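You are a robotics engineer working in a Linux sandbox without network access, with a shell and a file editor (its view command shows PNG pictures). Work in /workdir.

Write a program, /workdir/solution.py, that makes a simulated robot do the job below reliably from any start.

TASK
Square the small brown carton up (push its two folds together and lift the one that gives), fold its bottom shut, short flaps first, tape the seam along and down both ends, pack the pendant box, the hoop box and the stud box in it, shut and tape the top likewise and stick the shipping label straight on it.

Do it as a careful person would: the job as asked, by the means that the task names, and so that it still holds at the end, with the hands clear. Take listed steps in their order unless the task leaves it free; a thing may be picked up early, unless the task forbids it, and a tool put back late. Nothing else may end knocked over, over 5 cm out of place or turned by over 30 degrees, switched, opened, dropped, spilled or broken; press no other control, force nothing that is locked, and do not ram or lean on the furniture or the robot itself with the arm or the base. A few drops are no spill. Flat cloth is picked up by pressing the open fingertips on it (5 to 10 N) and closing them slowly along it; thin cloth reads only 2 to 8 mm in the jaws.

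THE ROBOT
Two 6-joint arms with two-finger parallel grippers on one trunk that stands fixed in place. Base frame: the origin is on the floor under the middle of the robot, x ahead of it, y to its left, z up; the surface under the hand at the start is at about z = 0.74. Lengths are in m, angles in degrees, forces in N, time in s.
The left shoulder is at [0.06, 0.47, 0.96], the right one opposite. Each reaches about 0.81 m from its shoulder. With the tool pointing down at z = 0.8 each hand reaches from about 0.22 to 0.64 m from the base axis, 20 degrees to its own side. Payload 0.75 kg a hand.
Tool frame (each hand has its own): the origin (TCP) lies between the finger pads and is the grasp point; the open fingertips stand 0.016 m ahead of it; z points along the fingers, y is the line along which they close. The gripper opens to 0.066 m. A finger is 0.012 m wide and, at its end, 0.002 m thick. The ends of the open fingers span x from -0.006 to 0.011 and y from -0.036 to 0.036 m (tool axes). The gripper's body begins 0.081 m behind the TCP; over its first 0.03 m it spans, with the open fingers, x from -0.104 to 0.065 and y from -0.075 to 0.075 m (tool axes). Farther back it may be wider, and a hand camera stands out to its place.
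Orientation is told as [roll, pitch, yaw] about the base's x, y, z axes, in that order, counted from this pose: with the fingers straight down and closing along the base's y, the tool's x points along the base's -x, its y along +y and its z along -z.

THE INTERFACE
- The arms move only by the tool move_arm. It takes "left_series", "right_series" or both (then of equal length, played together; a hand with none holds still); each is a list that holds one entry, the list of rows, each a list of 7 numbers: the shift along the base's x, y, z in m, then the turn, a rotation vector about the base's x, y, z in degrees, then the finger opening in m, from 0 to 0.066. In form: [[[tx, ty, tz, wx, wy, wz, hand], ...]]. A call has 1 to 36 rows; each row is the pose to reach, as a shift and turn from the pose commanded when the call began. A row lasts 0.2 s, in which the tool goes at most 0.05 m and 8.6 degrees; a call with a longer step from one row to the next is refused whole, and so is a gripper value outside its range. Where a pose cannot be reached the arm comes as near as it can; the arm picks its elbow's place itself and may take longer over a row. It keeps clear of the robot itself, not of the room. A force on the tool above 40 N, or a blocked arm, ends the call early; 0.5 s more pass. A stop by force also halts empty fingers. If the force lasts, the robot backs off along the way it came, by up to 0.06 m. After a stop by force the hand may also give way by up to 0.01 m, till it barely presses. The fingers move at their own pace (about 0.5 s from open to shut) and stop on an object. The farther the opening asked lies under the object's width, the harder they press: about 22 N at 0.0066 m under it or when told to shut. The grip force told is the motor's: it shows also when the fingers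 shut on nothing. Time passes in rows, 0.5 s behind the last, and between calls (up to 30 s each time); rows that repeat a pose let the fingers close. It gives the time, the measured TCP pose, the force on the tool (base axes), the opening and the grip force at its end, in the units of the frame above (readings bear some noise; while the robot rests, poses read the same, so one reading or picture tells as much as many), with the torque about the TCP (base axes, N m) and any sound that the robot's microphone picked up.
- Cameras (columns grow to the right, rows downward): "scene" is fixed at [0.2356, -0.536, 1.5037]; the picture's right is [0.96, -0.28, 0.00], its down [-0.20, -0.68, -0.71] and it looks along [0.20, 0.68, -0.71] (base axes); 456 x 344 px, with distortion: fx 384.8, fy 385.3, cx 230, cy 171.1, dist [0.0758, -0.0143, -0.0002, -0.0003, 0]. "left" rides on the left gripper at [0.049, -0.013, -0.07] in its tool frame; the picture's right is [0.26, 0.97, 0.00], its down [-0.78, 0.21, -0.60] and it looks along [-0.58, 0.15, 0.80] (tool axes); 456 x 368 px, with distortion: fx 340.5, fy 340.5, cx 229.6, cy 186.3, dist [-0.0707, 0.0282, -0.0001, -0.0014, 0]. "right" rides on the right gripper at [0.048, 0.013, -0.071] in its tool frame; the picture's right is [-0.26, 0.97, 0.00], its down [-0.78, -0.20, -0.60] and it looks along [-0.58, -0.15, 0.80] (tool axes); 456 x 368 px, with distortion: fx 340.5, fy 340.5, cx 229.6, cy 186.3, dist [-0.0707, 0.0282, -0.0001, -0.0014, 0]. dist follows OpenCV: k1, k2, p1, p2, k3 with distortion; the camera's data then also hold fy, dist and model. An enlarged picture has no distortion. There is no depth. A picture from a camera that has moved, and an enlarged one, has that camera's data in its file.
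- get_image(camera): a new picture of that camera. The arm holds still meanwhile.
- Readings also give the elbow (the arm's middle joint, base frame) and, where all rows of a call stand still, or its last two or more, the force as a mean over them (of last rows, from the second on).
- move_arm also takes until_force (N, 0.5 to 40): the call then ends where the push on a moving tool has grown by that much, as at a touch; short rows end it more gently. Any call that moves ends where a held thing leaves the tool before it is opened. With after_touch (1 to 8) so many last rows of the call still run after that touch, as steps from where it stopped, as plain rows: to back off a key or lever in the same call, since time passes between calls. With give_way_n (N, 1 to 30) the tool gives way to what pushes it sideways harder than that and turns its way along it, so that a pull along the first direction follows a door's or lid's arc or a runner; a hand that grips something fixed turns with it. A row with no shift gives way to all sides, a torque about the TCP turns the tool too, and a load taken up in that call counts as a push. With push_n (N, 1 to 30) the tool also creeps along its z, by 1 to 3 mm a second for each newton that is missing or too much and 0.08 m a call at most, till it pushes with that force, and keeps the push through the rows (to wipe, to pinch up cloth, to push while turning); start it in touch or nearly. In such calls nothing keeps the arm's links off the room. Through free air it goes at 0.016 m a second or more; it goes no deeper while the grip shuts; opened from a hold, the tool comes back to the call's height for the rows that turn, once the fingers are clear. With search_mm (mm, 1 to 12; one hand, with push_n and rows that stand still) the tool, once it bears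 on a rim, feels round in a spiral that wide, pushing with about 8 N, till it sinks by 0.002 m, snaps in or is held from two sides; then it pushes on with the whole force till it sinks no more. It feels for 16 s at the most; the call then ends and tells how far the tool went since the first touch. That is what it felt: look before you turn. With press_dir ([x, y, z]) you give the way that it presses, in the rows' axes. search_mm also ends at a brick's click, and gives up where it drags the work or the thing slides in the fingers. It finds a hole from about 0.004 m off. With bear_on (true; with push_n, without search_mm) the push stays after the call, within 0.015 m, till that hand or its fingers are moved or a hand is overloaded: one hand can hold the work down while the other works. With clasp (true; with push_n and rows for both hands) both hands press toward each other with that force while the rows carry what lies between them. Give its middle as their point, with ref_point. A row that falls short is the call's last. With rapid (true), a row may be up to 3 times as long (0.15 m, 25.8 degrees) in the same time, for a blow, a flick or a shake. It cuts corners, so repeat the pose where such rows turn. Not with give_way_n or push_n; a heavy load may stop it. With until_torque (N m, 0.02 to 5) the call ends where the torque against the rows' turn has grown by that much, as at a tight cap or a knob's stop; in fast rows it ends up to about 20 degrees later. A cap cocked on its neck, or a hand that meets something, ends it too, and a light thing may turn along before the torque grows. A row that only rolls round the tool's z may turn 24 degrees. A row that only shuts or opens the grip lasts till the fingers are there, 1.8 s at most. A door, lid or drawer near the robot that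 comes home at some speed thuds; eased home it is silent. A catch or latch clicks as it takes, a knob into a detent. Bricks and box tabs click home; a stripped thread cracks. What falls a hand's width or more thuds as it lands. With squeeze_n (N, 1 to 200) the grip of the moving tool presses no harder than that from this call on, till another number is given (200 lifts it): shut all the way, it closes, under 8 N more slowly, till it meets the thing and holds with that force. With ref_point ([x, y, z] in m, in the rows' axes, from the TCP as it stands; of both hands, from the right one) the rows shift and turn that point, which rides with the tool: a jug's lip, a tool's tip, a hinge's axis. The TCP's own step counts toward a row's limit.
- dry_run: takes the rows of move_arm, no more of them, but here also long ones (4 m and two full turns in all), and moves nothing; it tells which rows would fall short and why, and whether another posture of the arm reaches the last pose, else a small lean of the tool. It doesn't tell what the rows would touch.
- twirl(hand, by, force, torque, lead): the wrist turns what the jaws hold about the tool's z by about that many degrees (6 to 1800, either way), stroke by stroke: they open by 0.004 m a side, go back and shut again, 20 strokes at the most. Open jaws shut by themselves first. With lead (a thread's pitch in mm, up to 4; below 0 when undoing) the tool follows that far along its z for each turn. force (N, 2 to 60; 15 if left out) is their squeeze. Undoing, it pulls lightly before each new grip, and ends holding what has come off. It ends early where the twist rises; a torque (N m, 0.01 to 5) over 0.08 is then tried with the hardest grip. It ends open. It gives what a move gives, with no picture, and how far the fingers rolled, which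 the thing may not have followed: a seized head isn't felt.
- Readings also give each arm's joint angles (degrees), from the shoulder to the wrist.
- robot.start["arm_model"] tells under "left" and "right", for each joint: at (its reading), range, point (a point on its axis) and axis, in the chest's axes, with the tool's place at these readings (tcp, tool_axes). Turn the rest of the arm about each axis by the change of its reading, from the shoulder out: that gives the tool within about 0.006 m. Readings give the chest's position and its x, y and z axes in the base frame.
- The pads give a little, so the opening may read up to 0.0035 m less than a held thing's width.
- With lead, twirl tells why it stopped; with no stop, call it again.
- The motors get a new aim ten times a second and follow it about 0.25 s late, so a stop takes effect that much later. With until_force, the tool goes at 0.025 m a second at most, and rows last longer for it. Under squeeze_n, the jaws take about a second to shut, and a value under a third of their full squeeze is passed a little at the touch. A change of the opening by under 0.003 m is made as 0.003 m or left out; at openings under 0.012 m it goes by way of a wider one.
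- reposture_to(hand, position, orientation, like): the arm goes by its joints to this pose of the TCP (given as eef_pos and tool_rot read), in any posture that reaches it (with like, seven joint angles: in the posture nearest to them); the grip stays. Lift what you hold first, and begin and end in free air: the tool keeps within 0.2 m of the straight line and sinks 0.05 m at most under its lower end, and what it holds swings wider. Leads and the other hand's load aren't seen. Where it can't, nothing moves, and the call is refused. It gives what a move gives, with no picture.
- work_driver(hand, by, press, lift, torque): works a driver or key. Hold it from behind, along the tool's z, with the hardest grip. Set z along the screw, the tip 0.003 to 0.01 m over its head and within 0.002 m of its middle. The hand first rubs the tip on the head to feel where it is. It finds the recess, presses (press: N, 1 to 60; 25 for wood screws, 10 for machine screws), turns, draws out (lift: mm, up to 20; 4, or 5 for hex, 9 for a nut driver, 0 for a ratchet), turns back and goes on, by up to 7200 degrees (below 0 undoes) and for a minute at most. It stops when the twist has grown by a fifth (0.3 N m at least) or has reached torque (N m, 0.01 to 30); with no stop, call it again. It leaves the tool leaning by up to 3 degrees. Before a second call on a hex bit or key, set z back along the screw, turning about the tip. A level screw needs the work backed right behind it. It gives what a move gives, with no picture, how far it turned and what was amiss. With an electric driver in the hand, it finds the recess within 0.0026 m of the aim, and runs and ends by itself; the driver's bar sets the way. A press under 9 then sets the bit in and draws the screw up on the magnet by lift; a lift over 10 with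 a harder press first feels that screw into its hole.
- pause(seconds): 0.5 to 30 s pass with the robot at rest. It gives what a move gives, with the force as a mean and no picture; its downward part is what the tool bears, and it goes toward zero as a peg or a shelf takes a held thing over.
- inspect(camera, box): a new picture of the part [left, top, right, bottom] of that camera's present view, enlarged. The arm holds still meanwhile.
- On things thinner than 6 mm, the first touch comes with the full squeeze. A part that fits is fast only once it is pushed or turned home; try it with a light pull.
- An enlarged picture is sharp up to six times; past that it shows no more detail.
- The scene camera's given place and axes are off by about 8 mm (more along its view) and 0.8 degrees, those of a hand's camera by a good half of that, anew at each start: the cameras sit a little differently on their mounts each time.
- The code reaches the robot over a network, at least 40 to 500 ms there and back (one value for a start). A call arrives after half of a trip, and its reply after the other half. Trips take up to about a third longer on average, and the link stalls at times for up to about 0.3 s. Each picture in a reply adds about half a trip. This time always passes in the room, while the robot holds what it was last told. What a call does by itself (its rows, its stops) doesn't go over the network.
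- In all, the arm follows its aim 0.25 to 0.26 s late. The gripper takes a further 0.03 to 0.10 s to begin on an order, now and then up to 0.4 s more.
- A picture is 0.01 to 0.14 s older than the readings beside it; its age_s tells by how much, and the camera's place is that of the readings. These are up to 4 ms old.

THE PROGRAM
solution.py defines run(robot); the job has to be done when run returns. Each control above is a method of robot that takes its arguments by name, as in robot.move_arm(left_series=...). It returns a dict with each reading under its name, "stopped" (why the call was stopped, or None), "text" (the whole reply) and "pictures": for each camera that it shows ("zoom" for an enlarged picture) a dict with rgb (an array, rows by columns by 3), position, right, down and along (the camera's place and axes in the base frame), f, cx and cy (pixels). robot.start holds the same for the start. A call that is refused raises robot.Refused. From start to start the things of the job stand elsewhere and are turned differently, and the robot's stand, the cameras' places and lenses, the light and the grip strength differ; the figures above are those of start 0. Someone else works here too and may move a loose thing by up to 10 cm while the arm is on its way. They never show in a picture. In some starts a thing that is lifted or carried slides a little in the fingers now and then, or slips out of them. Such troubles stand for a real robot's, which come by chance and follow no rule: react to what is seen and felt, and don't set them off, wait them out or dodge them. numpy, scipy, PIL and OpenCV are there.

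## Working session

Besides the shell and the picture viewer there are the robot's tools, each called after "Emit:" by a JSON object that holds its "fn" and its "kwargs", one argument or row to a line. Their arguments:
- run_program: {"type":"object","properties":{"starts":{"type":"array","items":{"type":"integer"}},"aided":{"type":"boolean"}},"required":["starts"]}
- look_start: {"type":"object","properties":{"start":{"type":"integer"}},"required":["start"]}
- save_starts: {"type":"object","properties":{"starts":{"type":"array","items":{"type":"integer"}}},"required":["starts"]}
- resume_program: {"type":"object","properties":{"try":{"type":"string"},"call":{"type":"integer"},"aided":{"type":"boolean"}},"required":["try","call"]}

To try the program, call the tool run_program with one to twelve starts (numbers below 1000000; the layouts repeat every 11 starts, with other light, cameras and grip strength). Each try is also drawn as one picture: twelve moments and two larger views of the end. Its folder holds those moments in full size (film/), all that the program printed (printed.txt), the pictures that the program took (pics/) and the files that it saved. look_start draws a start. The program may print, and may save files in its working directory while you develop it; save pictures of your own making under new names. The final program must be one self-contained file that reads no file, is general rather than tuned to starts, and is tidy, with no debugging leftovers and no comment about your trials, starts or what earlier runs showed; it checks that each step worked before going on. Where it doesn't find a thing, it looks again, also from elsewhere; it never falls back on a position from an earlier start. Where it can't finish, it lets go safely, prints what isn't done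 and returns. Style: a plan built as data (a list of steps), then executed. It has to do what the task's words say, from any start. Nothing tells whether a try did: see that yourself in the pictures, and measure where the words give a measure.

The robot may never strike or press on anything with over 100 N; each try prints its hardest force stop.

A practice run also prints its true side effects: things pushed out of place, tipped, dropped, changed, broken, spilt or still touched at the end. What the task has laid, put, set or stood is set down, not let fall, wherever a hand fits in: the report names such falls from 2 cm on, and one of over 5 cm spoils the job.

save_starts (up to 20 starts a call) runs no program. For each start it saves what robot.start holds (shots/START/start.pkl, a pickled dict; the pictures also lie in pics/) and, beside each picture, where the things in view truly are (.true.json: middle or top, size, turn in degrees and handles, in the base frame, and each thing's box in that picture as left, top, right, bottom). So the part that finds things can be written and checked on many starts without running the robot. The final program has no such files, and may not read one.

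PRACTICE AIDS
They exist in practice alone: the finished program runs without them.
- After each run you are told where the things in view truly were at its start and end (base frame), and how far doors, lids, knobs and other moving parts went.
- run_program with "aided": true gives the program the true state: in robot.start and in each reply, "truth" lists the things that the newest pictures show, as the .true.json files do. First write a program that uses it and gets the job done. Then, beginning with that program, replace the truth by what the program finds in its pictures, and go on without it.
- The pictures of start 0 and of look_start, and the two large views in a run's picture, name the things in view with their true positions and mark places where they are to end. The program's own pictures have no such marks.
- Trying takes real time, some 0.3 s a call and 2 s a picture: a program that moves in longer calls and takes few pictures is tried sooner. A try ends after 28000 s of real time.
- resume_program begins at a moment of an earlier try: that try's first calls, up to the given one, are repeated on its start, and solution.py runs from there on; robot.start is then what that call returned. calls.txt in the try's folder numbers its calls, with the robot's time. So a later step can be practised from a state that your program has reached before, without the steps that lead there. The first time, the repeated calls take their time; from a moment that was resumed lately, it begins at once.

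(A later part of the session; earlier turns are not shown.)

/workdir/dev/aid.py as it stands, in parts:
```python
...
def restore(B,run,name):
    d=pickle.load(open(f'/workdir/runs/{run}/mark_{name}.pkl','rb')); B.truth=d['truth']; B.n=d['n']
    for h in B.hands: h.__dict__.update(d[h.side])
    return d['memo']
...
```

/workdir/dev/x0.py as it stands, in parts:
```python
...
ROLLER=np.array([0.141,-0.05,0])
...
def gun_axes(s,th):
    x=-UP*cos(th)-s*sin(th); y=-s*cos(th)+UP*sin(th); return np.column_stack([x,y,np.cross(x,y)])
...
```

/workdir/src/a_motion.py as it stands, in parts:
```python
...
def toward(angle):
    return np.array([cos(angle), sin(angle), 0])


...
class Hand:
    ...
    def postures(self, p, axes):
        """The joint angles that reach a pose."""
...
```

```bash
cd /workdir; echo -----; cat dev/st.py
```

```text
-----
from util import *
def tcp(tip,R): return np.array(tip,float)-0.016*R[:,2]
def true_carton(B,cams=('scene',),quiet=False):
    B.truth={k:v for k,v in B.truth.items() if 'carton' not in k}
    for c in cams: B.pic(c)
    E={k[7:]:v for k,v in B.truth.items() if k.startswith('carton ') and 'pivot' in v}
    phi=[(180-v['now'] if k=='back wall' else v['now']) for k,v in E.items() if 'wall' in k]
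    phi=phi[0] if phi else 90.
    c,s=np.cos(np.radians(phi)),np.sin(np.radians(phi)); a=np.array([0.1,0,0]); b=0.075*np.array([c,0,s]); v=np.array([0,1.,0]); n=np.array([s,0,-c])
    M={'right wall':(a-b,-v),'back wall':(a+b,-v),'left wall':(b-a,-v)}
    for nm,sg in (('bottom',-1),('top',1)):
        M[f'front {nm} flap']=(-b+sg*0.0457*v-[0,0,0.0015],sg*a/0.1); M[f'back {nm} flap']=(b+sg*0.0457*v+[0,0,0.002],-sg*a/0.1)
        M[f'left {nm} flap']=(-a+sg*0.0418*v-0.002*n,-sg*b/0.075); M[f'right {nm} flap']=(a+sg*0.0418*v+0.002*n,sg*b/0.075)
    P=np.array([M[k][0] for k in E]); Q=np.array([E[k]['pivot'] for k in E])
    R=Rot.align_vectors(np.vstack([Q-Q.mean(0),[0.03*np.array(E[k]['axis']) for k in E]]),np.vstack([P-P.mean(0),[0.03*M[k][1] for k in E]]))[0].as_matrix()
    o=Q.mean(0)-R@P.mean(0)
    if not quiet: print(f"  t{B.last['time_s']} carton",o.round(3),'u',R[:,0].round(2),'v',R[:,1].round(2),'phi',round(phi,1),' '.join(k[0]+k.split()[1][0].replace('b','B')+f":{v['now']:.0f}" for k,v in sorted(E.items()) if 'flap' in k and abs(v['now'])>2))
    return o,R,phi

def Rz(a): return rv([0,0,a])
def yaw_of(u): return np.degrees(np.arctan2(u[1],u[0]))
def wrap(a): return (a+180)%360-180
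def arc(phi,u,r=0.15): return r*(np.cos(np.radians(phi))*u+np.sin(np.radians(phi))*UP)
def park(B): B.play({B.L:[([0.33,0.42,1.05],R0)],B.R:[([0.33,-0.42,1.05],R0)]},free=True)
def move_box(B,h,name,dest,yaw):
  for k in range(3):
    t=B.truth[name]; y=(t['yaw']-(45 if h.side=='right' else -45)+90)%180-90+(45 if h.side=='right' else -45)
    R=Rz(y)@R0; p=np.array(t['centre'])+0.007*UP
    B.fly(h,(p+0.12*UP,R,0.066),(p+0.05*UP,)); B.go(h,p,v=0.02); B.go(h,w=0)
    R1=Rz(yaw)@R0; d=np.array([*dest,p[2]])
    B.fly(h,(p+0.045*UP,),(d+0.045*UP,R1))
    if h.width<0.04: B.fly(h,(h.p+0.1*UP,None,0.066)); B.fly(h,([0.33,-0.42,1.05],R0)); B.pic(); continue
    B.go(h,d-0.002*UP,v=0.012); B.go(h,w=0.066); B.fly(h,(d+0.12*UP,)); return
def touch(B,h,d,dist,step=0.003):
    """steps along d until something stands in the way"""
    log=[]; F=-h.force@d
    for k in range(int(dist/step)):
        a=h.pos; B.go(h,h.p+step*d); m=(h.pos-a)@d; log.append(f'{m*1000:.1f}/{-h.force@d:.0f}')
        lost=m<0.0006 and -h.force@d>F+3; F=-h.force@d
        if lost: break
    print('  touch',h.side[0],h.pos,' '.join(log)); return lost
def touch_down(B,h,tip,R,w,z=T):
    p=tcp([tip[0],tip[1],z+0.014],R)
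    B.fly(h,(p+0.07*UP,R,w),(p+0.02*UP,)); B.go(h,p,v=0.01); return touch(B,h,-UP,0.045)
def slide_blank(B,goal,gyaw):
    L=B.L
    for k in range(3):
        o,Rc,phi=true_carton(B); u=Rc[:,0]; c=o-0.075*u; yaw=yaw_of(u)
        d=np.r_[np.array(goal)-c[:2],0]; a=wrap(gyaw-yaw)
        if np.linalg.norm(d)<0.02 and abs(a)<6: break
        touch_down(B,L,c+0.02*u,Rz(yaw)@R0,0.066,T+0.01)
        p=L.p; B.play({L:[(p,)]*3+[(p+d+(Rz(a)@u-u)*0.02+0.004*unit(d),Rz(a)@L.R)]},v=0.012,wv=3,push_n=7); print(L)
        B.go(L,L.p+0.05*UP); B.jump(L,L.pos+[0,0.15,0.15],R0)
def begin(B):
    for h in (B.L,B.R): B.jump(h,h.pos+0.02*UP,R0)
def open_blank(B):
    L,R=B.L,B.R
    o,Rc,phi=true_carton(B); yaw=yaw_of(Rc[:,0]); u=Rz(yaw)[:,0]; c=o-0.075*u
    touch_down(B,L,c-0.12*u,tilt(yaw,19,180),0); print(L)
    touch_down(B,R,c+0.27*u,tilt(yaw+180,15),0); z=R.pos[2]; B.go(R,np.r_[R.p[:2],z+0.005])
    for k in range(14):
        p=R.p-0.005*u; p[2]+=(z+0.005-R.pos[2])*(1 if k==0 else 0.7)
        B.go(R,p)
        if R.dp@u>0.005: break
    print(k,R,L.force)
    tip=R.pos+0.016*R.R[:,2]-0.015*u; h=tip-arc(2,u)
    def at(a): Q=tilt(yaw+180,15+a*0.25); return tcp(h+arc(a,u)+0.009*u*np.clip((a-35)/30,0,1)-0.003*UP*np.clip((a-35)/30,0,1),Q),Q
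    B.play({R:[at(a) for a in (10,20,30)]},v=0.01); print(R,L); true_carton(B)
    B.play({R:[at(a) for a in (40,50,60,70,77)]},v=0.01); print(R,L); true_carton(B)
    B.play({R:[at(a) for a in range(70,29,-10)]},v=0.02); B.fly(R,(R.p+0.07*u+0.02*UP,)); 
def hinge_of(B,quiet=False):
    o,Rc,phi=true_carton(B,quiet=quiet); yaw=yaw_of(Rc[:,0]); u=Rz(yaw)[:,0]
    h=o+0.1*u-0.5*arc(phi,u); h[2]=T+0.002
    return h,u,yaw,phi
def feel(B,h,d,n=14,z=None,lag=0.005):
    """steps sideways until the hand lags"""
    for k in range(n):
        p=h.p+0.005*d
        if z is not None: p[2]+=(z-h.pos[2])*0.7
        B.go(h,p)
        if k and -h.dp@d>lag: return k
def overbend(B,top):
    L,R=B.L,B.R
    h,u,yaw,phi=hinge_of(B); assert phi>15
    def pose(F,t):
        Q=tilt(yaw+180,t,90); y=Q[:,1]*-np.sign(Q[:,1]@u)
        return tcp(F-0.033*y,Q),Q,0.066
    a0=18; F=h+arc(a0,u)-0.03*u+0.006*UP
    B.fly(R,pose(F+0.03*u+0.07*UP,20),pose(F+0.04*UP,20)); B.play({R:[pose(F,20)]},v=0.012); true_carton(B)
    p=R.p; k=feel(B,R,-u,z=R.p[2]); print(k,R); B.pic('right'); F=F+(R.p-p)-arc(a0,u); true_carton(B)
    def at(a,dz=0,t=20): return pose(F+arc(a,u)+dz*UP,t)
    B.play({R:[at(a,0.002) for a in range(a0+8,51,8)]+[at(60,0.001),at(70,0,18),at(76,-0.003,15),at(78,-0.008,12)]},v=0.01); print(R,L.force); true_carton(B)
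    B.go(L,L.p-0.02*u+0.012*UP,v=0.01); B.fly(L,(L.p-0.1*u+0.04*UP,),(L.p-0.15*u+0.15*UP,))
    B.play({R:[at(a,np.interp(a,[100,120],[-0.008,0]),np.interp(a,[80,110,136],[12,10,16])) for a in (90,100,110,120,130,top)]},v=0.01); print(R); true_carton(B)
    B.play({R:[at(a,0.004,14) for a in range(top-10,89,-10)]},v=0.01)
    B.fly(R,(R.p+0.04*u+0.06*UP,),(R.p+0.2*u+0.08*UP,)); true_carton(B)
def level(R):
    """nearest frame whose axes are level or plumb"""
    k=np.argmax(abs(R[2])); M=R.copy(); M[:,k]=UP*np.sign(R[2,k]); j=(k+1)%3
    M[:,j]=unit(M[:,j]*[1,1,0]); M[:,(k+2)%3]=np.cross(M[:,k],M[:,j]); return M
def stand_up(B,goal):
    L,R=B.L,B.R; c,M,phi=true_carton(B); u,v,n=level(M).T; t=np.radians(15)
    def both(c,A,gap):
        out={}
        for h,sg in ((L,1),(R,-1)):
            Q=A@frame(sg*np.cos(t)*u+np.sin(t)*v,x=-v); out[h]=(tcp(c+A@(0.022*n-sg*gap*u),Q),Q,0.066)
        return out
    def run(seq,**kw): B.play({h:[both(*s)[h] for s in seq] for h in (L,R)},**kw); print(L,'\n',R)
    I=np.eye(3)
    for h in (L,R):
        p,Q,w=both(c+0.08*UP,I,0.17)[h]; B.go(h,h.p+0.05*UP,w=0.066); B.jump(h,p,Q,like=[30,25,135,135,75,-80])
    run([(c,I,0.15),(c,I,0.125)],free=True); run([(c,I,0.094)],v=0.01); true_carton(B)
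    g=np.r_[goal,T+0.122]; A=lambda a: Rz(wrap(-90-yaw_of(u))*a/90)@rv(-a*u)
    run([(c+0.09*UP,I,0.094)],v=0.02); true_carton(B)
    run([((c+0.09*UP)*(1-a/90)+(g+0.045*UP)*a/90,A(a),0.094) for a in range(10,91,10)],wv=5); true_carton(B)
    run([(g-0.002*UP,A(90),0.094)],v=0.008); true_carton(B)
    run([(g,A(90),0.12)],v=0.008); run([(g+0.02*UP,A(90),0.17)],free=True); true_carton(B)
class Ends:
    def __init__(s,B,rim):
        s.B=B; s.rim=rim; s.look()
    def look(s):
        c,M,phi=true_carton(s.B); u=level(M)[:,0]; s.u=u*-np.sign(u[1]); s.c=np.r_[c[:2],s.rim]
    def inward(s,h): return s.u if h.side=='left' else -s.u
    def flap(s,h,a,off=0.004,t=38):
        i=s.inward(h); Q=tilt(yaw_of(i),t,180); r=np.interp(a,[0,90],[0.05,0.045])
        return tcp(s.c-0.1*i+arc(90-a,i,r)+arc(180-a,i,off),Q),Q,0.066
    def wall(s,h,off,depth=0.015,t=55):
        i=s.inward(h); Q=tilt(yaw_of(i),t,180)
        return tcp(s.c-(0.104+off)*i-depth*UP,Q),Q,0.066
class Flaps:
    """the four flaps that point up"""
    def __init__(s,B,rim): s.B=B; s.rim=rim; s.look()
    def look(s):
        c,M,phi=true_carton(s.B); u=level(M)[:,0]; s.u=u*-np.sign(u[1]); s.n=np.cross(UP,s.u); s.c=np.r_[c[:2],s.rim]
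    def hinge(s,k):
        i,d,z={'left':(s.u,0.1,0),'right':(-s.u,0.1,0),'near':(s.n,0.077,0.004),'far':(-s.n,0.077,0.004)}[k]
        return s.c-d*i+z*UP,i
    def pinch(s,h,k,lean,top,side=0):
        B=s.B; hinge,i=s.hinge(k); ax=np.cross(UP,i); e=ax*np.sign(ax@([0.06,0.47 if h is B.L else -0.47,0]-hinge))
        Q0=frame(-UP*np.cos(np.radians(lean))-e*np.sin(np.radians(lean)),x=e)
        def at(a,w,r=0.056): M=rv(a*ax); return hinge+side*e+M@(0.056*UP+(r-0.056)*Q0[:,2]/Q0[2,2]),M@Q0,w
        B.fly(h,(np.r_[h.p[:2],max(h.p[2],s.rim+0.13)],),at(0,0.066,0.125),at(0,0.066,0.11)); B.play({h:[at(0,0.066)]},v=0.015); B.go(h,w=0); print(k,h)
        B.play({h:[at(a,0) for a in np.linspace(0,top,5)[1:]]},wv=3); true_carton(B)
        B.play({h:[at(top*0.7,0.03)]}); B.fly(h,at(top*0.55,0.04,0.125)); s.look()
    def push(s,h,k,Q,a0,top,r=0.05,side=0,hold=0):
        B=s.B; hinge,i=s.hinge(k)
        def at(a,off=0.004): return tcp(hinge+side*s.u+arc(90-a,i,r)+arc(180-a,i,off),Q),Q,0
        p=at(a0,0.025)[0]
        B.fly(h,(np.r_[h.p[:2],max(h.p[2],s.rim+0.13)],),(np.r_[p[:2],s.rim+0.12],Q,0),at(a0,0.025))
        B.play({h:[at(a) for a in np.linspace(a0,60,5)]},v=0.012); print(k,h); true_carton(B)
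        B.play({h:[at(a) for a in np.linspace(60,top,6)]},v=0.012); print(k,h); true_carton(B)
        for _ in range(hold): B.note(B.robot.pause(seconds=30))
        B.play({h:[at(a,0.008) for a in np.linspace(top,40,6)]},v=0.02); B.fly(h,(np.r_[h.p[:2],s.rim+0.12],)); s.look()
```

```bash
cd /workdir; cat dev/x.py; echo ----; cat dev/off.py; echo ----; cat dev/ba.py; echo ----; cat dev/b_old.py; echo ----; cat dev/util.py; cat dev/show.sh dev/last.sh dev/mont.py; cat shots/7/pics/000_scene.true.json | head -c 5000
```

```text
exec(open('/workdir/dev/x0.py').read())
def run(robot):
    B=Bot(robot); L,R=B.hands; m=restore(B,'052_start7','ready'); t,Gt=m['t'],m['Gt']
    K=Rim(B,0.9035)
    def at(u,z,th,n=0): G=gun_axes(-K.u,th); return K.c+u*K.u+n*K.n+(0.006+z)*UP+G@(t-ROLLER),G@Gt
    B.hop(L,[q for q in L.postures(*at(0.145,0,8)) if q[4]>0][0]); B.fly(L,at(0.135,-0.018,8)); B.fly(L,at(0.128,-0.018,8)); print(L)
    def step(*a,look=0):
        B.go(L,*[at(*k) for k in a],step=0.005,swing=2); pic(B); c,G=true_gun(B,L.rot@Gt.T); r=c+G@ROLLER-K.c
        print(a[-1],'roller u %.4f n %.4f z %.4f'%(r@K.u,r@K.n,r[2]-0.006),'G',turn_of(G@gun_axes(-K.u,a[-1][2]).T).round(),L); true_carton(B,look=False)
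        if look: zoom(B,K.c+a[-1][0]*0.8*K.u,0.09)
    B.go(R,(R.p-0.012*UP,),step=0.004); print(R)
    step((0.10,-0.018,8,0.012),(0.085,-0.018,8,0.022)); step((0.085,-0.004,9,0.022)); step((0.092,0.008,10,0.018)); step((0.094,0.014,12,0.01),look=1); step((0.09,0.005,13,0.008),(0.088,-0.012,14,0.005)); step((0.05,-0.014,22,0.005),look=1)
    mark(B,'ontop',t=t,Gt=Gt)
    B.go(R,(R.p+0.032*UP,),(R.p-0.1*K.n+0.032*UP+0.02*K.u,),step=0.012); B.go(R,(R.p+[0,-0.2,0],))
    step((0.0,-0.014,22),look=1); step((-0.07,-0.014,22),look=1)
    mark(B,'mid',t=t,Gt=Gt)
----
exec(open('/workdir/dev/aid.py').read()); exec(open('/workdir/dev/x0.py').read())
class Fake:
    def __init__(s,k): s.start=pickle.load(open(f'/workdir/shots/{k}/start.pkl','rb'))
B=Bot(Fake(7)); L,R=B.hands
----
import sys; sys.path.insert(0,'/workdir/dev')
from st import *
from scipy.sparse.csgraph import connected_components
from scipy.sparse import coo_matrix
def axes(c): return Rot.from_matrix(np.column_stack([c['right'],c['down'],c['along']])).as_matrix()
def rays(c,uv):
    Km=np.array([[c['f'],0,c['cx']],[0,c.get('fy',c['f']),c['cy']],[0,0,1]])
    x=cv2.undistortPoints(np.asarray(uv,float).reshape(-1,1,2),Km,np.array(c.get('dist',[0.]*5),float))[:,0]
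    d=np.c_[x,np.ones(len(x))]; return d/np.linalg.norm(d,axis=1,keepdims=True)
sift=cv2.SIFT_create(contrastThreshold=0.02,enable_precise_upscale=True)
def feats(c,hand):
    g=cv2.cvtColor(c['rgb'],cv2.COLOR_RGB2GRAY); m=np.full(g.shape,255,np.uint8)
    if hand:
        dark=(cv2.blur(c['rgb'].max(2),(3,3))<62).astype(np.uint8); n,lab=cv2.connectedComponents(dark)
        k=set(lab[-1])|set(lab[150:,0])|set(lab[150:,-1]); k.discard(0); m[cv2.dilate(np.isin(lab,list(k)).astype(np.uint8),np.ones((13,13)))>0]=0
    kp,de=sift.detectAndCompute(g,m)
    if de is None or len(kp)<3: return np.zeros((0,3)),np.zeros((0,128),np.float32),np.zeros(0)
    de=np.sqrt(de/de.sum(1,keepdims=True))
    return rays(c,[k.pt for k in kp]),de.astype(np.float32),np.array([k.size for k in kp])
def meet(o1,d1,o2,d2):
    b=(d1*d2).sum(1); w=o2-o1; s=((d1@w)-b*(d2@w))/(1-b*b+1e-9); t=b*s-d2@w
    P,Q=o1+s[:,None]*d1,o2+t[:,None]*d2; return (P+Q)/2,np.linalg.norm(P-Q,axis=1),s,t
def tracks(D):
    F=[feats(d['pic'],d['cam']!='scene') for d in D]; off=np.cumsum([0]+[len(f[0]) for f in F]); E=[]
    for i in range(len(D)):
        for j in range(i):
            if D[i]['cam']=='scene'==D[j]['cam'] or min(len(F[i][0]),len(F[j][0]))<8: continue
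            S=F[i][1]@F[j][1].T; a=np.argsort(-S,1)[:,:2]; r=np.arange(len(S)); d=np.sqrt(np.maximum(2-2*S[r[:,None],a],0))
            k=np.flatnonzero((d[:,0]<0.8*d[:,1])&(S.argmax(0)[a[:,0]]==r)); m=a[k,0]
            if len(k)<8: continue
            ci,cj=D[i]['pic'],D[j]['pic']
            P,gap,s,t=meet(np.array(ci['position']),F[i][0][k]@axes(ci).T,np.array(cj['position']),F[j][0][m]@axes(cj).T)
            ok=gap<0.06; k,m=k[ok],m[ok]
            if len(k)<8: continue
            x,y=F[i][0][k],F[j][0][m]
            Em,inl=cv2.findEssentialMat(x[:,:2]/x[:,2:],y[:,:2]/y[:,2:],np.eye(3),cv2.RANSAC,0.99,0.002)
            if inl is None or inl.sum()<8: continue
            inl=inl.ravel()>0; E+=list(zip(off[i]+k[inl],off[j]+m[inl]))
    E=np.array(E); n,lab=connected_components(coo_matrix((np.ones(len(E)),E.T),shape=(off[-1],)*2),directed=False)
    view=np.repeat(np.arange(len(D)),np.diff(off)); ray=np.vstack([f[0] for f in F])
    keep=np.bincount(lab)[lab]>=3; key=lab*1000+view; u,inv,cnt=np.unique(key,return_inverse=True,return_counts=True); keep&=cnt[inv]==1
    keep&=np.bincount(lab,keep)[lab]>=3
    return view[keep],np.unique(lab[keep],return_inverse=True)[1],ray[keep]
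def resid(O,A,view,tr,ray,w):
    d=np.einsum('nij,nj->ni',A[view],ray); o=O[view]; M=(np.eye(3)-d[:,:,None]*d[:,None,:])*w[:,None,None]
    H=np.zeros((tr.max()+1,3,3)); b=np.zeros((tr.max()+1,3)); np.add.at(H,tr,M); np.add.at(b,tr,np.einsum('nij,nj->ni',M,o))
    P=np.linalg.solve(H+1e-9*np.eye(3),b[...,None])[...,0]; v=np.einsum('nji,nj->ni',A[view],P[tr]-o)
    return (v[:,:2]/np.maximum(v[:,2:],0.03)-ray[:,:2]/ray[:,2:])*340,P
def solve(poses,x,sig,obs,n=12,verbose=False):
    w=np.ones(len(obs[0]))
    for it in range(n):
        e,P=resid(*poses(x),*obs,w); r=np.linalg.norm(e,axis=1); c=max(0.7,1.2*np.median(r)); w=1/(1+(r/c)**2)**(1 if it<4 else 2)+1e-6
        e,P=resid(*poses(x),*obs,w); sw=np.sqrt(w)[:,None]
        J=np.stack([((resid(*poses(x+np.eye(len(x))[k]*sig[k]*1e-3),*obs,w)[0]-e)*sw).ravel()*1e3 for k in range(len(x))],1)
        H=J.T@J/c**2+np.eye(len(x)); x=x-sig*np.linalg.solve(H,J.T@(e*sw).ravel()/c**2+x/sig)
        if verbose: print(it,np.median(r).round(2),(r<1.5).mean().round(2))
    e,P=resid(*poses(x),*obs,w); r=np.linalg.norm(e,axis=1)
    return x,r,P,sig*np.sqrt(np.diag(np.linalg.inv(H)))
if __name__=='__main__':
    run=sys.argv[1]; D=pickle.load(open(f'/workdir/runs/{run}/data.pkl','rb'))[1:]
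    obs=tracks(D); print(len(obs[0]),obs[1].max(),np.bincount(obs[0])); pickle.dump(obs,open(f'/tmp/obs_{run}.pkl','wb'))
----
import sys; sys.path.insert(0,'/workdir/dev')
from ba import *
run=sys.argv[1]; D=pickle.load(open(f'/workdir/runs/{run}/data.pkl','rb'))[1:]; obs=pickle.load(open(f'/tmp/obs_{run}.pkl','rb'))
S=pickle.load(open(f'/workdir/shots/{run.split("start")[1]}/start.pkl','rb')); K={s:Kin(S,s) for s in ('left','right')}
O0=np.array([d['pic']['position'] for d in D]); A0=np.array([axes(d['pic']) for d in D])
def model(x):
    O,A=O0.copy(),A0.copy()
    for i,d in enumerate(D):
        if d['cam']=='scene': O[i]+=x[:3]; A[i]=rv(x[3:6])@A[i]; continue
        y=x[6:24] if d['cam']=='left' else x[24:42]; k=K[d['cam']]; q=d[d['cam']][2]
        p,R,P,Ax=k.fk(q,True); pts=np.vstack([(P[1]+P[2])/2,(P[2]+P[4])/2,(P[4]+p)/2]); first=[1,2,5]
        tq=np.array([sum(m*Ax[j]@np.cross(c-P[j],-UP) for c,m,f in zip(pts,(8,8,8),first) if j<=f) for j in range(6)])
        p1,R1=k.fk(q+y[:6]+y[12:18]*tq); M=R1@R.T
        O[i]=p1+M@(O[i]-p)+R1@y[6:9]; A[i]=R1@rv(y[9:12])@R.T@A[i]
    return O,A
for cs in (1e-4,1.):
    s1=np.r_[[2.]*6,[0.003]*3,[0.4]*3,[cs]*6]; sig=np.r_[[0.006]*3,[0.6]*3,s1,s1]
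    x,r,P,sd=solve(model,np.zeros(42),sig,obs,14); print('median',np.median(r),(r<1.5).mean()); print(x[:6],'\n',x[6:24].reshape(3,6),'\n',x[24:].reshape(3,6),'\nsd',sd[6:24].reshape(3,6))
    print([round(np.median(r[obs[0]==i]),1) for i in range(len(D)) if (obs[0]==i).any()])
pickle.dump((x,model(x)),open('/tmp/fit.pkl','wb'))
----
from core import *
CAM={'left':(np.array([0.049,-0.013,-0.07]),np.array([[0.26,0.97,0],[-0.78,0.21,-0.6],[-0.58,0.15,0.8]]).T),
     'right':(np.array([0.048,0.013,-0.071]),np.array([[-0.26,0.97,0],[-0.78,-0.2,-0.6],[-0.58,-0.15,0.8]]).T)}
def campose(side,eye,target,down):
    """tool pose for a camera at eye looking at target, picture's down near 'down'"""
    C=frame(np.array(target)-np.array(eye),y=down); c,Rc=CAM[side]; Rc=Rot.from_matrix(Rc).as_matrix()
    R=C@Rc.T; return np.array(eye)-R@c,R
def proj(c,P):
    P=np.asarray(P,float)-np.array(c['position']); z=P@np.array(c['along']); x=P@np.array(c['right'])/z; y=P@np.array(c['down'])/z
    if 'dist' in c:
        k1,k2,p1,p2,k3=c['dist']; r=x*x+y*y; f=1+k1*r+k2*r*r+k3*r**3
        x,y=x*f+2*p1*x*y+p2*(r+2*x*x),y*f+p1*(r+2*y*y)+2*p2*x*y
    return np.stack([c['f']*x+c['cx'],c.get('fy',c['f'])*y+c['cy']],-1)
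def zoom(B,P,half,cam='scene',c=None):
    c=c or B.scene; u,v=proj(c,P); d=half*c['f']/((np.array(P)-c['position'])@np.array(c['along']))
    H,W=c['rgb'].shape[:2]
    return B.pic(cam,[max(0,u-d),max(0,v-d*0.76),min(W,u+d),min(H,v+d*0.76)])
def tilt(heading,t,roll=0):
    """tool leaning t deg from straight down, pointing toward heading; roll 0: camera underneath"""
    return rv([0,0,heading])@rv([0,-t,0])@R0@rv([0,0,roll])
def angles(B):
    B.truth={}
    B.pic('scene')
    o=[]
    for n,t in sorted(B.truth.items()):
        if n.startswith('carton') and 'now' in t: o.append(''.join(w[0] if w!='bottom' else 'B' for w in n.split()[1:])+f":{t['now']:.0f}")
    c=B.truth.get('carton'); i=B.truth.get('carton inside')
    print('  t',B.last['time_s'],' '.join(o),'|',c and (c['centre'],c['yaw'],c['tilt']),i and (i['top'],i['yaw']))
UP=np.array([0,0,1.])
def gunR(alpha,th):
    s=np.array([np.cos(np.radians(alpha)),np.sin(np.radians(alpha)),0])
    t=np.radians(th); X=-UP*np.cos(t)-s*np.sin(t); Y=-s*np.cos(t)+UP*np.sin(t)
    return np.column_stack([X,Y,np.cross(X,Y)])

def sols(K,p,R):
    out=[]; rng=np.random.default_rng(0)
    for k in range(16):
        q0=np.array([40,10,90,rng.uniform(-170,170),rng.uniform(-100,100),rng.uniform(-170,170)])
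        q,e=K.ik(p,R,q0,80)
        if e<1e-3 and not any(abs(q-o).max()<3 for o in out): out.append(q)
    return sorted(out,key=lambda q:abs(q[3]))
ROLLER=np.array([0.141,-0.05,0])
def graspG(tau): return frame([np.sin(np.radians(tau)),0,-np.cos(np.radians(tau))],y=[0,1,0])
import sys as _s, io as _io
class Quiet:
    """keeps the run's reply short: the log goes to log.txt"""
    def __enter__(s): s.o=_s.stdout; _s.stdout=open('log.txt','w',buffering=1)
    def __exit__(s,*a): _s.stdout=s.o
from scipy.optimize import least_squares
def true_gun(B,guess):
    t=B.truth['red tape gun']; c=np.array(t['centre']); h=np.array(t['handles'][0])
    def res(x):
        R=rv(x)@guess
        f=(abs(R[2])*[0.1535,0.0625,0.029]).sum()
        return np.r_[(c+R@[-0.0934,-0.017,0]-h)/0.0005,(np.degrees(np.arccos(R[2,2]))-t['tilt'])/0.4,
                     ((np.degrees(np.arctan2(R[1,0],R[0,0]))-t['yaw']+180)%360-180)*np.hypot(R[0,0],R[1,0])/0.5,x/4]
    R=rv(least_squares(res,np.zeros(3),loss='soft_l1').x)@guess
    return c,R
#!/bin/bash
# show.sh cols scale [grep pattern] [max]
D=$(ls -d /workdir/runs/* | tail -1); python3 /workdir/dev/mont.py $1 $2 $(ls $D/pics/*.png | grep -v /000_ | grep -E "${3:-.}" | ${4:-head -20})
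#!/bin/bash
D=$(ls -d /workdir/runs/* | tail -1); cut -c1-${2:-190} $D/printed.txt | tail -${1:-60}
import sys,glob
from PIL import Image, ImageDraw
def mont(fs,cols=3,out='/workdir/pics/m.png',scale=1.0):
    ims=[Image.open(f).convert('RGB') for f in fs]
    W=int(max(i.width for i in ims)*scale);H=int(max(i.height for i in ims)*scale)
    cols=min(cols,len(ims))
    im=Image.new('RGB',(W*cols,H*((len(ims)+cols-1)//cols)))
    for k,(f,i) in enumerate(zip(fs,ims)):
        i=i.resize((int(i.width*scale),int(i.height*scale)),Image.LANCZOS)
        ImageDraw.Draw(i).text((3,3),f.split('/')[-1][:-4],fill=(255,255,0))
        im.paste(i,((k%cols)*W,(k//cols)*H))
    im.save(out)
if __name__=='__main__':
    mont(sys.argv[3:],int(sys.argv[1]),scale=float(sys.argv[2]))
{"time_s": 0.0, "things": [{"name": "pendant box", "centre": [0.26, -0.044, 0.757], "size": [0.09, 0.055, 0.034], "yaw": 0.0, "tilt": 0, "foot_top_z": [0.74, 0.774], "box": [215, 268, 260, 313]}, {"name": "small brown carton inside", "top": [0.33, 0.275, 0.818], "size": [0.188, 0.138], "yaw": -90.0}, {"name": "hoop box", "centre": [0.549, 0.082, 0.757], "size": [0.09, 0.055, 0.034], "yaw": -180.0, "tilt": 0, "foot_top_z": [0.74, 0.774], "box": [296, 177, 340, 210]}, {"name": "stud box", "centre": [0.413, -0.146, 0.757], "size": [0.09, 0.055, 0.034], "yaw": 34.0, "tilt": 0, "foot_top_z": [0.74, 0.774], "box": [305, 274, 346, 328]}, {"name": "shipping label", "centre": [0.563, -0.05, 0.815], "size": [0.06, 0.09, 0.0], "yaw": -90.0, "tilt": 0, "foot_top_z": [0.814, 0.816], "box": [336, 205, 385, 243]}, {"name": "small brown carton right wall", "centre": [0.37, 0.1, 0.744], "moves": "turns", "axis": [-1.0, 0.0, 0.0], "pivot": [0.37, 0.175, 0.743], "now": 2.0, "shut_open": [90.0, 0.0]}, {"name": "small brown carton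 left wall", "centre": [0.37, 0.3, 0.748], "moves": "turns", "axis": [-1.0, 0.0, 0.0], "pivot": [0.37, 0.225, 0.749], "now": 2.0, "shut_open": [90.0, 0.0], "box": [189, 140, 242, 189]}, {"name": "small brown carton back wall", "centre": [0.37, 0.125, 0.751], "moves": "turns", "axis": [-1.0, 0.0, 0.0], "pivot": [0.37, 0.025, 0.749], "now": 178.0, "shut_open": [90.0, 0.0], "box": [212, 176, 262, 253]}, {"name": "small brown carton right bottom flap", "centre": [0.29, 0.1, 0.744], "handles": [[0.26, 0.124, 0.744]], "moves": "turns", "axis": [0.0, 1.0, -0.03], "pivot": [0.328, 0.1, 0.744], "now": -0.0, "shut_open": [90.0, 0.0], "box": [221, 253, 248, 266]}, {"name": "small brown carton left top flap", "centre": [0.45, 0.3, 0.748], "handles": [[0.48, 0.3, 0.748]], "moves": "turns", "axis": [0.0, 1.0, -0.03], "pivot": [0.412, 0.3, 0.748], "now": 0.0, "shut_open": [90.0, 0.0], "box": [217, 131, 253, 176]}, {"name": "small brown carton front top flap", "centre": [0.454, 0.275, 0.742], "handles": [[0.484, 0.275, 0.742]], "moves": "turns", "axis": [0.0, -1.0, 0.0], "pivot": [0.416, 0.275, 0.742], "now": 0.0, "shut_open": [90.0, 0.0]}, {"name": "small brown carton back bottom flap", "centre": [0.286, 0.125, 0.751], "handles": [[0.256, 0.093, 0.751]], "moves": "turns", "axis": [0.0, -1.0, 0.0], "pivot": [0.324, 0.125, 0.751], "now": 0.0, "shut_open": [90.0, 0.0], "box": [185, 190, 248, 266]}, {"name": "small brown carton right top flap", "centre": [0.45, 0.1, 0.744], "handles": [[0.48, 0.1, 0.744]], "moves": "turns", "axis": [0.0, -1.0, 0.03], "pivot": [0.412, 0.1, 0.744], "now": -0.0, "shut_open": [90.0, 0.0]}, {"name": "small brown carton left bottom flap", "centre": [0.29, 0.3, 0.748], "handles": [[0.26, 0.276, 0.749]], "moves": "turns", "axis": [0.0, -1.0, 0.03], "pivot": [0.328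, 0.3, 0.748], "now": 0.0, "shut_open": [90.0, 0.0], "box": [165, 151, 212, 200]}, {"name": "small brown carton back top flap", "centre": [0.454, 0.125, 0.751], "handles": [[0.484, 0.125, 0.751]], "moves": "turns", "axis": [0.0, 1.0, 0.0], "pivot": [0.416, 0.125, 0.751], "now": 0.0, "shut_open": [90.0, 0.0], "box": [244, 176, 309, 230]}, {"name": "small brown carton front bottom flap", "centre": [0.286, 0.275, 0.742], "handles": [[0.256, 0.307, 0.742]], "moves": "turns", "axis": [0.0, 1.0, 0.0], "pivot": [0.324, 0.275, 0.742], "now": 0.0, "shut_open": [90.0, 0.0], "box": [164, 162, 212, 218]}]}
```

View /workdir/start0/pics/000_scene.png

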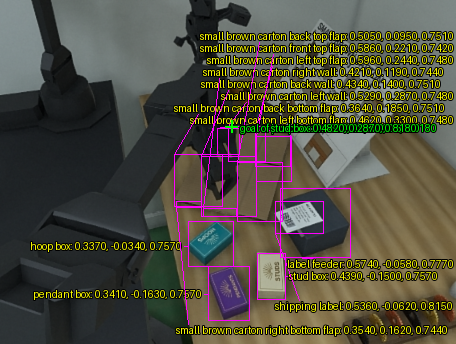

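```bash
cd /workdir; ls runs/055_start7 runs/055_start7/pics; bash dev/show.sh 2 1.5 zoom 'tail -4'; cat runs/055_start7/printed.txt | cut -c1-200
```

```text
runs/055_start7:
calls.txt
film
film.png
mark_mid.pkl
mark_ontop.pkl
pics
printed.txt
solution.py

runs/055_start7/pics:
274_zoom.json
274_zoom.png
275_scene.json
275_scene.png
281_scene.json
281_scene.png
283_scene.json
283_scene.png
285_scene.json
285_scene.png
287_scene.json
287_scene.png
288_scene.json
288_scene.png
289_zoom.json
289_zoom.png
291_scene.json
291_scene.png
293_scene.json
293_scene.png
294_zoom.json
294_zoom.png
298_scene.json
298_scene.png
299_zoom.json
299_zoom.png
301_scene.json
301_scene.png
302_zoom.json
302_zoom.png
  t284 c [0.376 0.106 0.861] yaw -103 uz -0.00 vz -1.00 nz -0.00 phi 87 bB:90 fB:88 lB:90 rB:90
l [ 0.346 -0.028  1.082] lag [1 0 1] F [  3 -14  -2] w 0.0217
r [0.374 0.094 0.917] lag [ 0  4 24] F [ -4 -11  15] w 0.0000
   # heard: rip
(0.085, -0.018, 8, 0.022) roller u 0.1156 n -0.0002 z -0.0178 G [-4.  3. -1.] l [ 0.359 -0.003  1.081] lag [-17 -13   1] F [  1 -17  -3] w 0.0220
  t292 c [0.379 0.107 0.861] yaw -103 uz 0.00 vz -1.00 nz -0.00 phi 87 bB:90 fB:90 lB:90 rB:90
   # heard: rip
(0.085, -0.004, 9, 0.022) roller u 0.1108 n 0.0052 z 0.0038 G [-4.  3. -0.] l [0.365 0.003 1.101] lag [-12 -10   7] F [-1 -5 -7] w 0.0220
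  t293 c [0.379 0.107 0.861] yaw -103 uz -0.00 vz -1.00 nz -0.00 phi 87 bB:90 fB:90 lB:90 rB:90
(0.092, 0.008, 10, 0.018) roller u 0.0978 n 0.0081 z 0.0118 G [-0.  1.  1.] l [0.367 0.009 1.111] lag [-5 -1  5] F [ 0 -2 -8] w 0.0220
  t295 c [0.379 0.107 0.861] yaw -103 uz -0.00 vz -1.00 nz -0.00 phi 87 bB:90 fB:90 lB:90 rB:90
(0.094, 0.014, 12, 0.01) roller u 0.0972 n -0.0011 z 0.0132 G [0. 2. 1.] l [0.362 0.015 1.112] lag [-3 -1  0] F [  4 -13  -1] w 0.0217
  t296 c [0.379 0.107 0.861] yaw -103 uz -0.00 vz -1.00 nz -0.00 phi 87 bB:90 fB:90 lB:90 rB:90
(0.088, -0.012, 14, 0.005) roller u 0.0964 n 0.0035 z 0.0112 G [-2. -0. -1.] l [0.361 0.029 1.11 ] lag [-2 -1 24] F [ 2 -7  6] w 0.0217
  t299 c [0.379 0.107 0.861] yaw -103 uz -0.00 vz -1.00 nz -0.00 phi 87 bB:90 bt:5 fB:90 lB:90 rB:90
   # heard: rip
(0.05, -0.014, 22, 0.005) roller u 0.0639 n 0.0009 z 0.0117 G [-3.  1. -1.] l [0.375 0.09  1.105] lag [-3 -2 24] F [ 2 -6  6] w 0.0217
  t303 c [0.378 0.107 0.861] yaw -103 uz -0.00 vz -1.00 nz -0.00 phi 87 bB:90 bt:4 fB:90 lB:90 rB:90
== mark ontop call 250 t 302.6
   # heard: rip, rip
(0.0, -0.014, 22) roller u 0.0135 n -0.0032 z 0.0116 G [-3.  1.  0.] l [0.382 0.141 1.106] lag [-3 -1 25] F [ 2 -7  6] w 0.0217
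  t311 c [0.377 0.107 0.861] yaw -103 uz -0.00 vz -1.00 nz -0.00 phi 87 bB:90 bt:4 fB:90 lB:90 rB:90
   # heard: rip, rip, rip
(-0.07, -0.014, 22) roller u -0.0552 n -0.0024 z 0.0116 G [-3.  1.  0.] l [0.397 0.207 1.106] lag [-4 -3 25] F [ 0 -6  6] w 0.0217
  t315 c [0.377 0.107 0.861] yaw -103 uz -0.00 vz -1.00 nz -0.00 phi 87 bB:90 bt:4 fB:90 lB:90 rB:90
== mark mid call 258 t 314.8
```

View /workdir/pics/m.png

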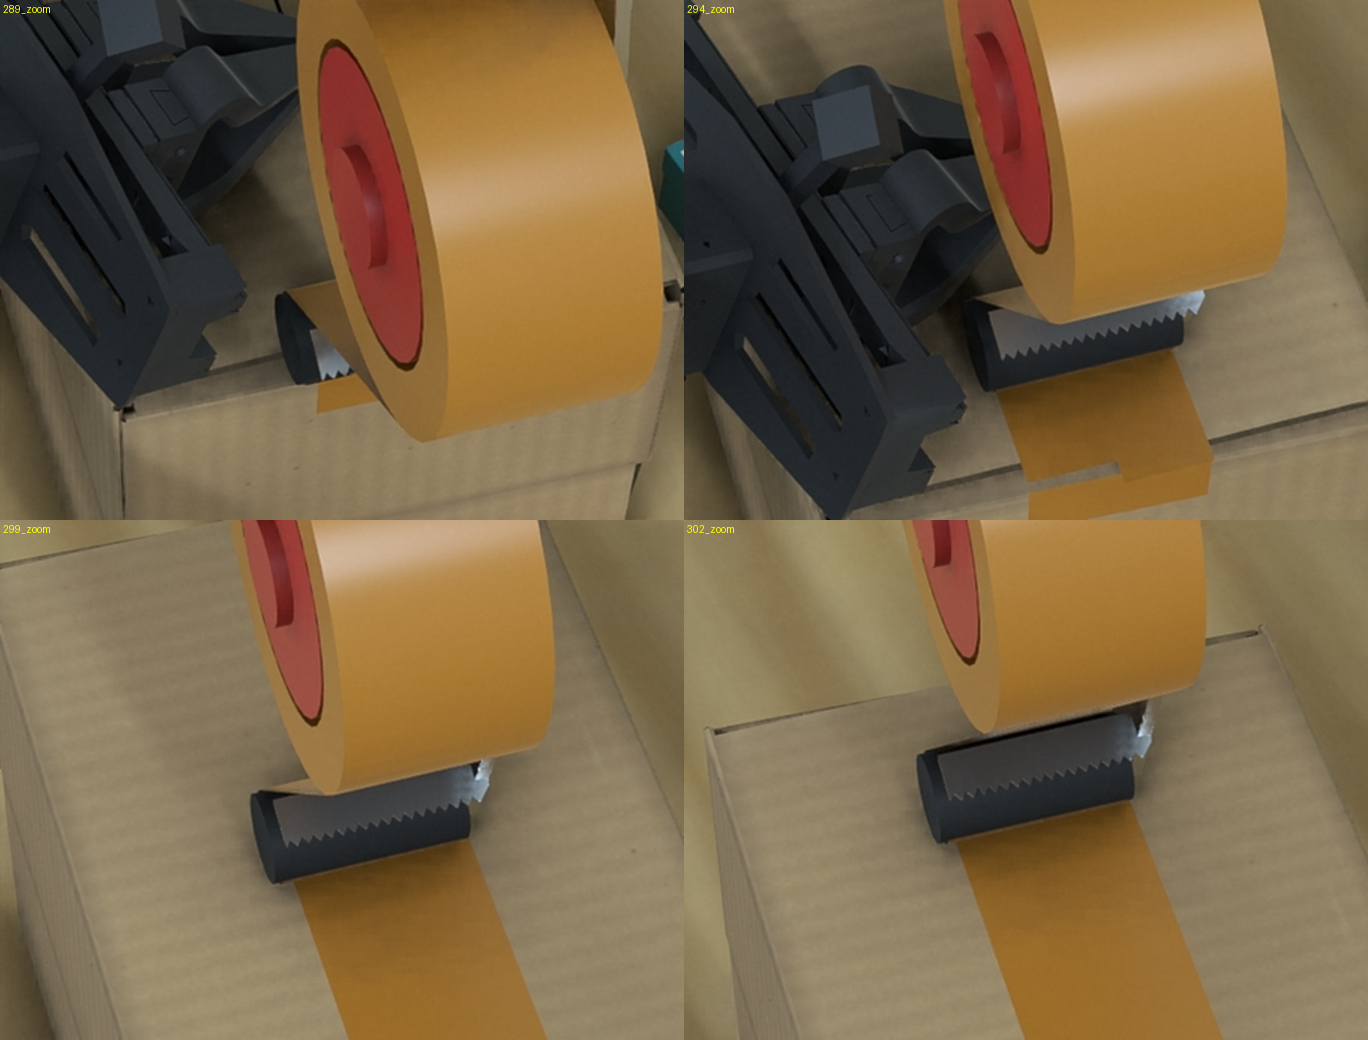

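```bash
cd /workdir; cat > /tmp/a.py <<'E'
exec(open('/workdir/dev/off.py').read())
m=restore(B,'055_start7','mid'); t,Gt=m['t'],m['Gt']; print(t,Gt,L.q)
c=np.array([0.377,0.107,0.9035]); u=toward(-103); n=np.cross(UP,u)
def at(uu,z,th,nn=0): G=gun_axes(-u,th); return c+uu*u+nn*n+(0.006+z)*UP+G@(t-ROLLER),G@Gt
P=[(-.07,-.014,22),(-.08,-.014,35),(-.09,-.014,50),(-.1,-.014,60),(-.12,-.01,65),(-.11,-.03,65),(-.1,-.045,65),(-.1,-.045,50),(-.1,-.045,35),(-.1,-.045,25)]
for p in P: print(p,at(*p)[0],[q.round() for q in L.postures(*at(*p))])
E
python3 /tmp/a.py
```

```text
[-0.044 -0.014 -0.   ] [[-0.78   0.003  0.625]
 [-0.013  1.    -0.022]
 [-0.625 -0.025 -0.78 ]] [  42.453  -15.423  118.288  -25.752   26.251 -121.071]
(-0.07, -0.014, 22) [0.401 0.211 1.081] [array([  43.,  -15.,  118.,  -26.,   26., -120.]), array([ 43., -15., 118., 154., -26.,  60.])]
(-0.08, -0.014, 35) [0.413 0.26  1.068] [array([  27.,  -20.,  127.,   31.,   17., -173.]), array([  27.,  -20.,  127., -149.,  -17.,    7.])]
(-0.09, -0.014, 50) [0.424 0.311 1.042] [array([  8., -17., 134.,  87.,  32., 134.]), array([  8., -17., 134., -93., -32., -46.])]
(-0.1, -0.014, 60) [0.432 0.344 1.019] [array([ -3., -10., 137.,  98.,  47., 123.]), array([ -3., -10., 137., -82., -47., -57.])]
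(-0.12, -0.01, 65) [0.439 0.373 1.01 ] [array([-10.,  -6., 137.,  98.,  56., 122.]), array([-10.,  -6., 137., -82., -56., -58.])]
(-0.11, -0.03, 65) [0.437 0.363 0.99 ] [array([ -8.,  -3., 139., 103.,  55., 116.]), array([ -8.,  -3., 139., -77., -55., -64.])]
(-0.1, -0.045, 65) [0.434 0.353 0.975] [array([ -6.,  -1., 141., 107.,  55., 111.]), array([ -6.,  -1., 141., -73., -55., -69.])]
(-0.1, -0.045, 50) [0.427 0.32  1.011] [array([  6., -13., 138.,  97.,  34., 121.]), array([  6., -13., 138., -83., -34., -59.])]
(-0.1, -0.045, 35) [0.417 0.28  1.037] [array([ 22., -18., 132.,  56.,  15., 159.]), array([  22.,  -18.,  132., -124.,  -15.,  -21.])]
(-0.1, -0.045, 25) [0.41  0.249 1.048] [array([  33.,  -17.,  127.,   -9.,   16., -139.]), array([ 33., -17., 127., 171., -16.,  41.])]
```

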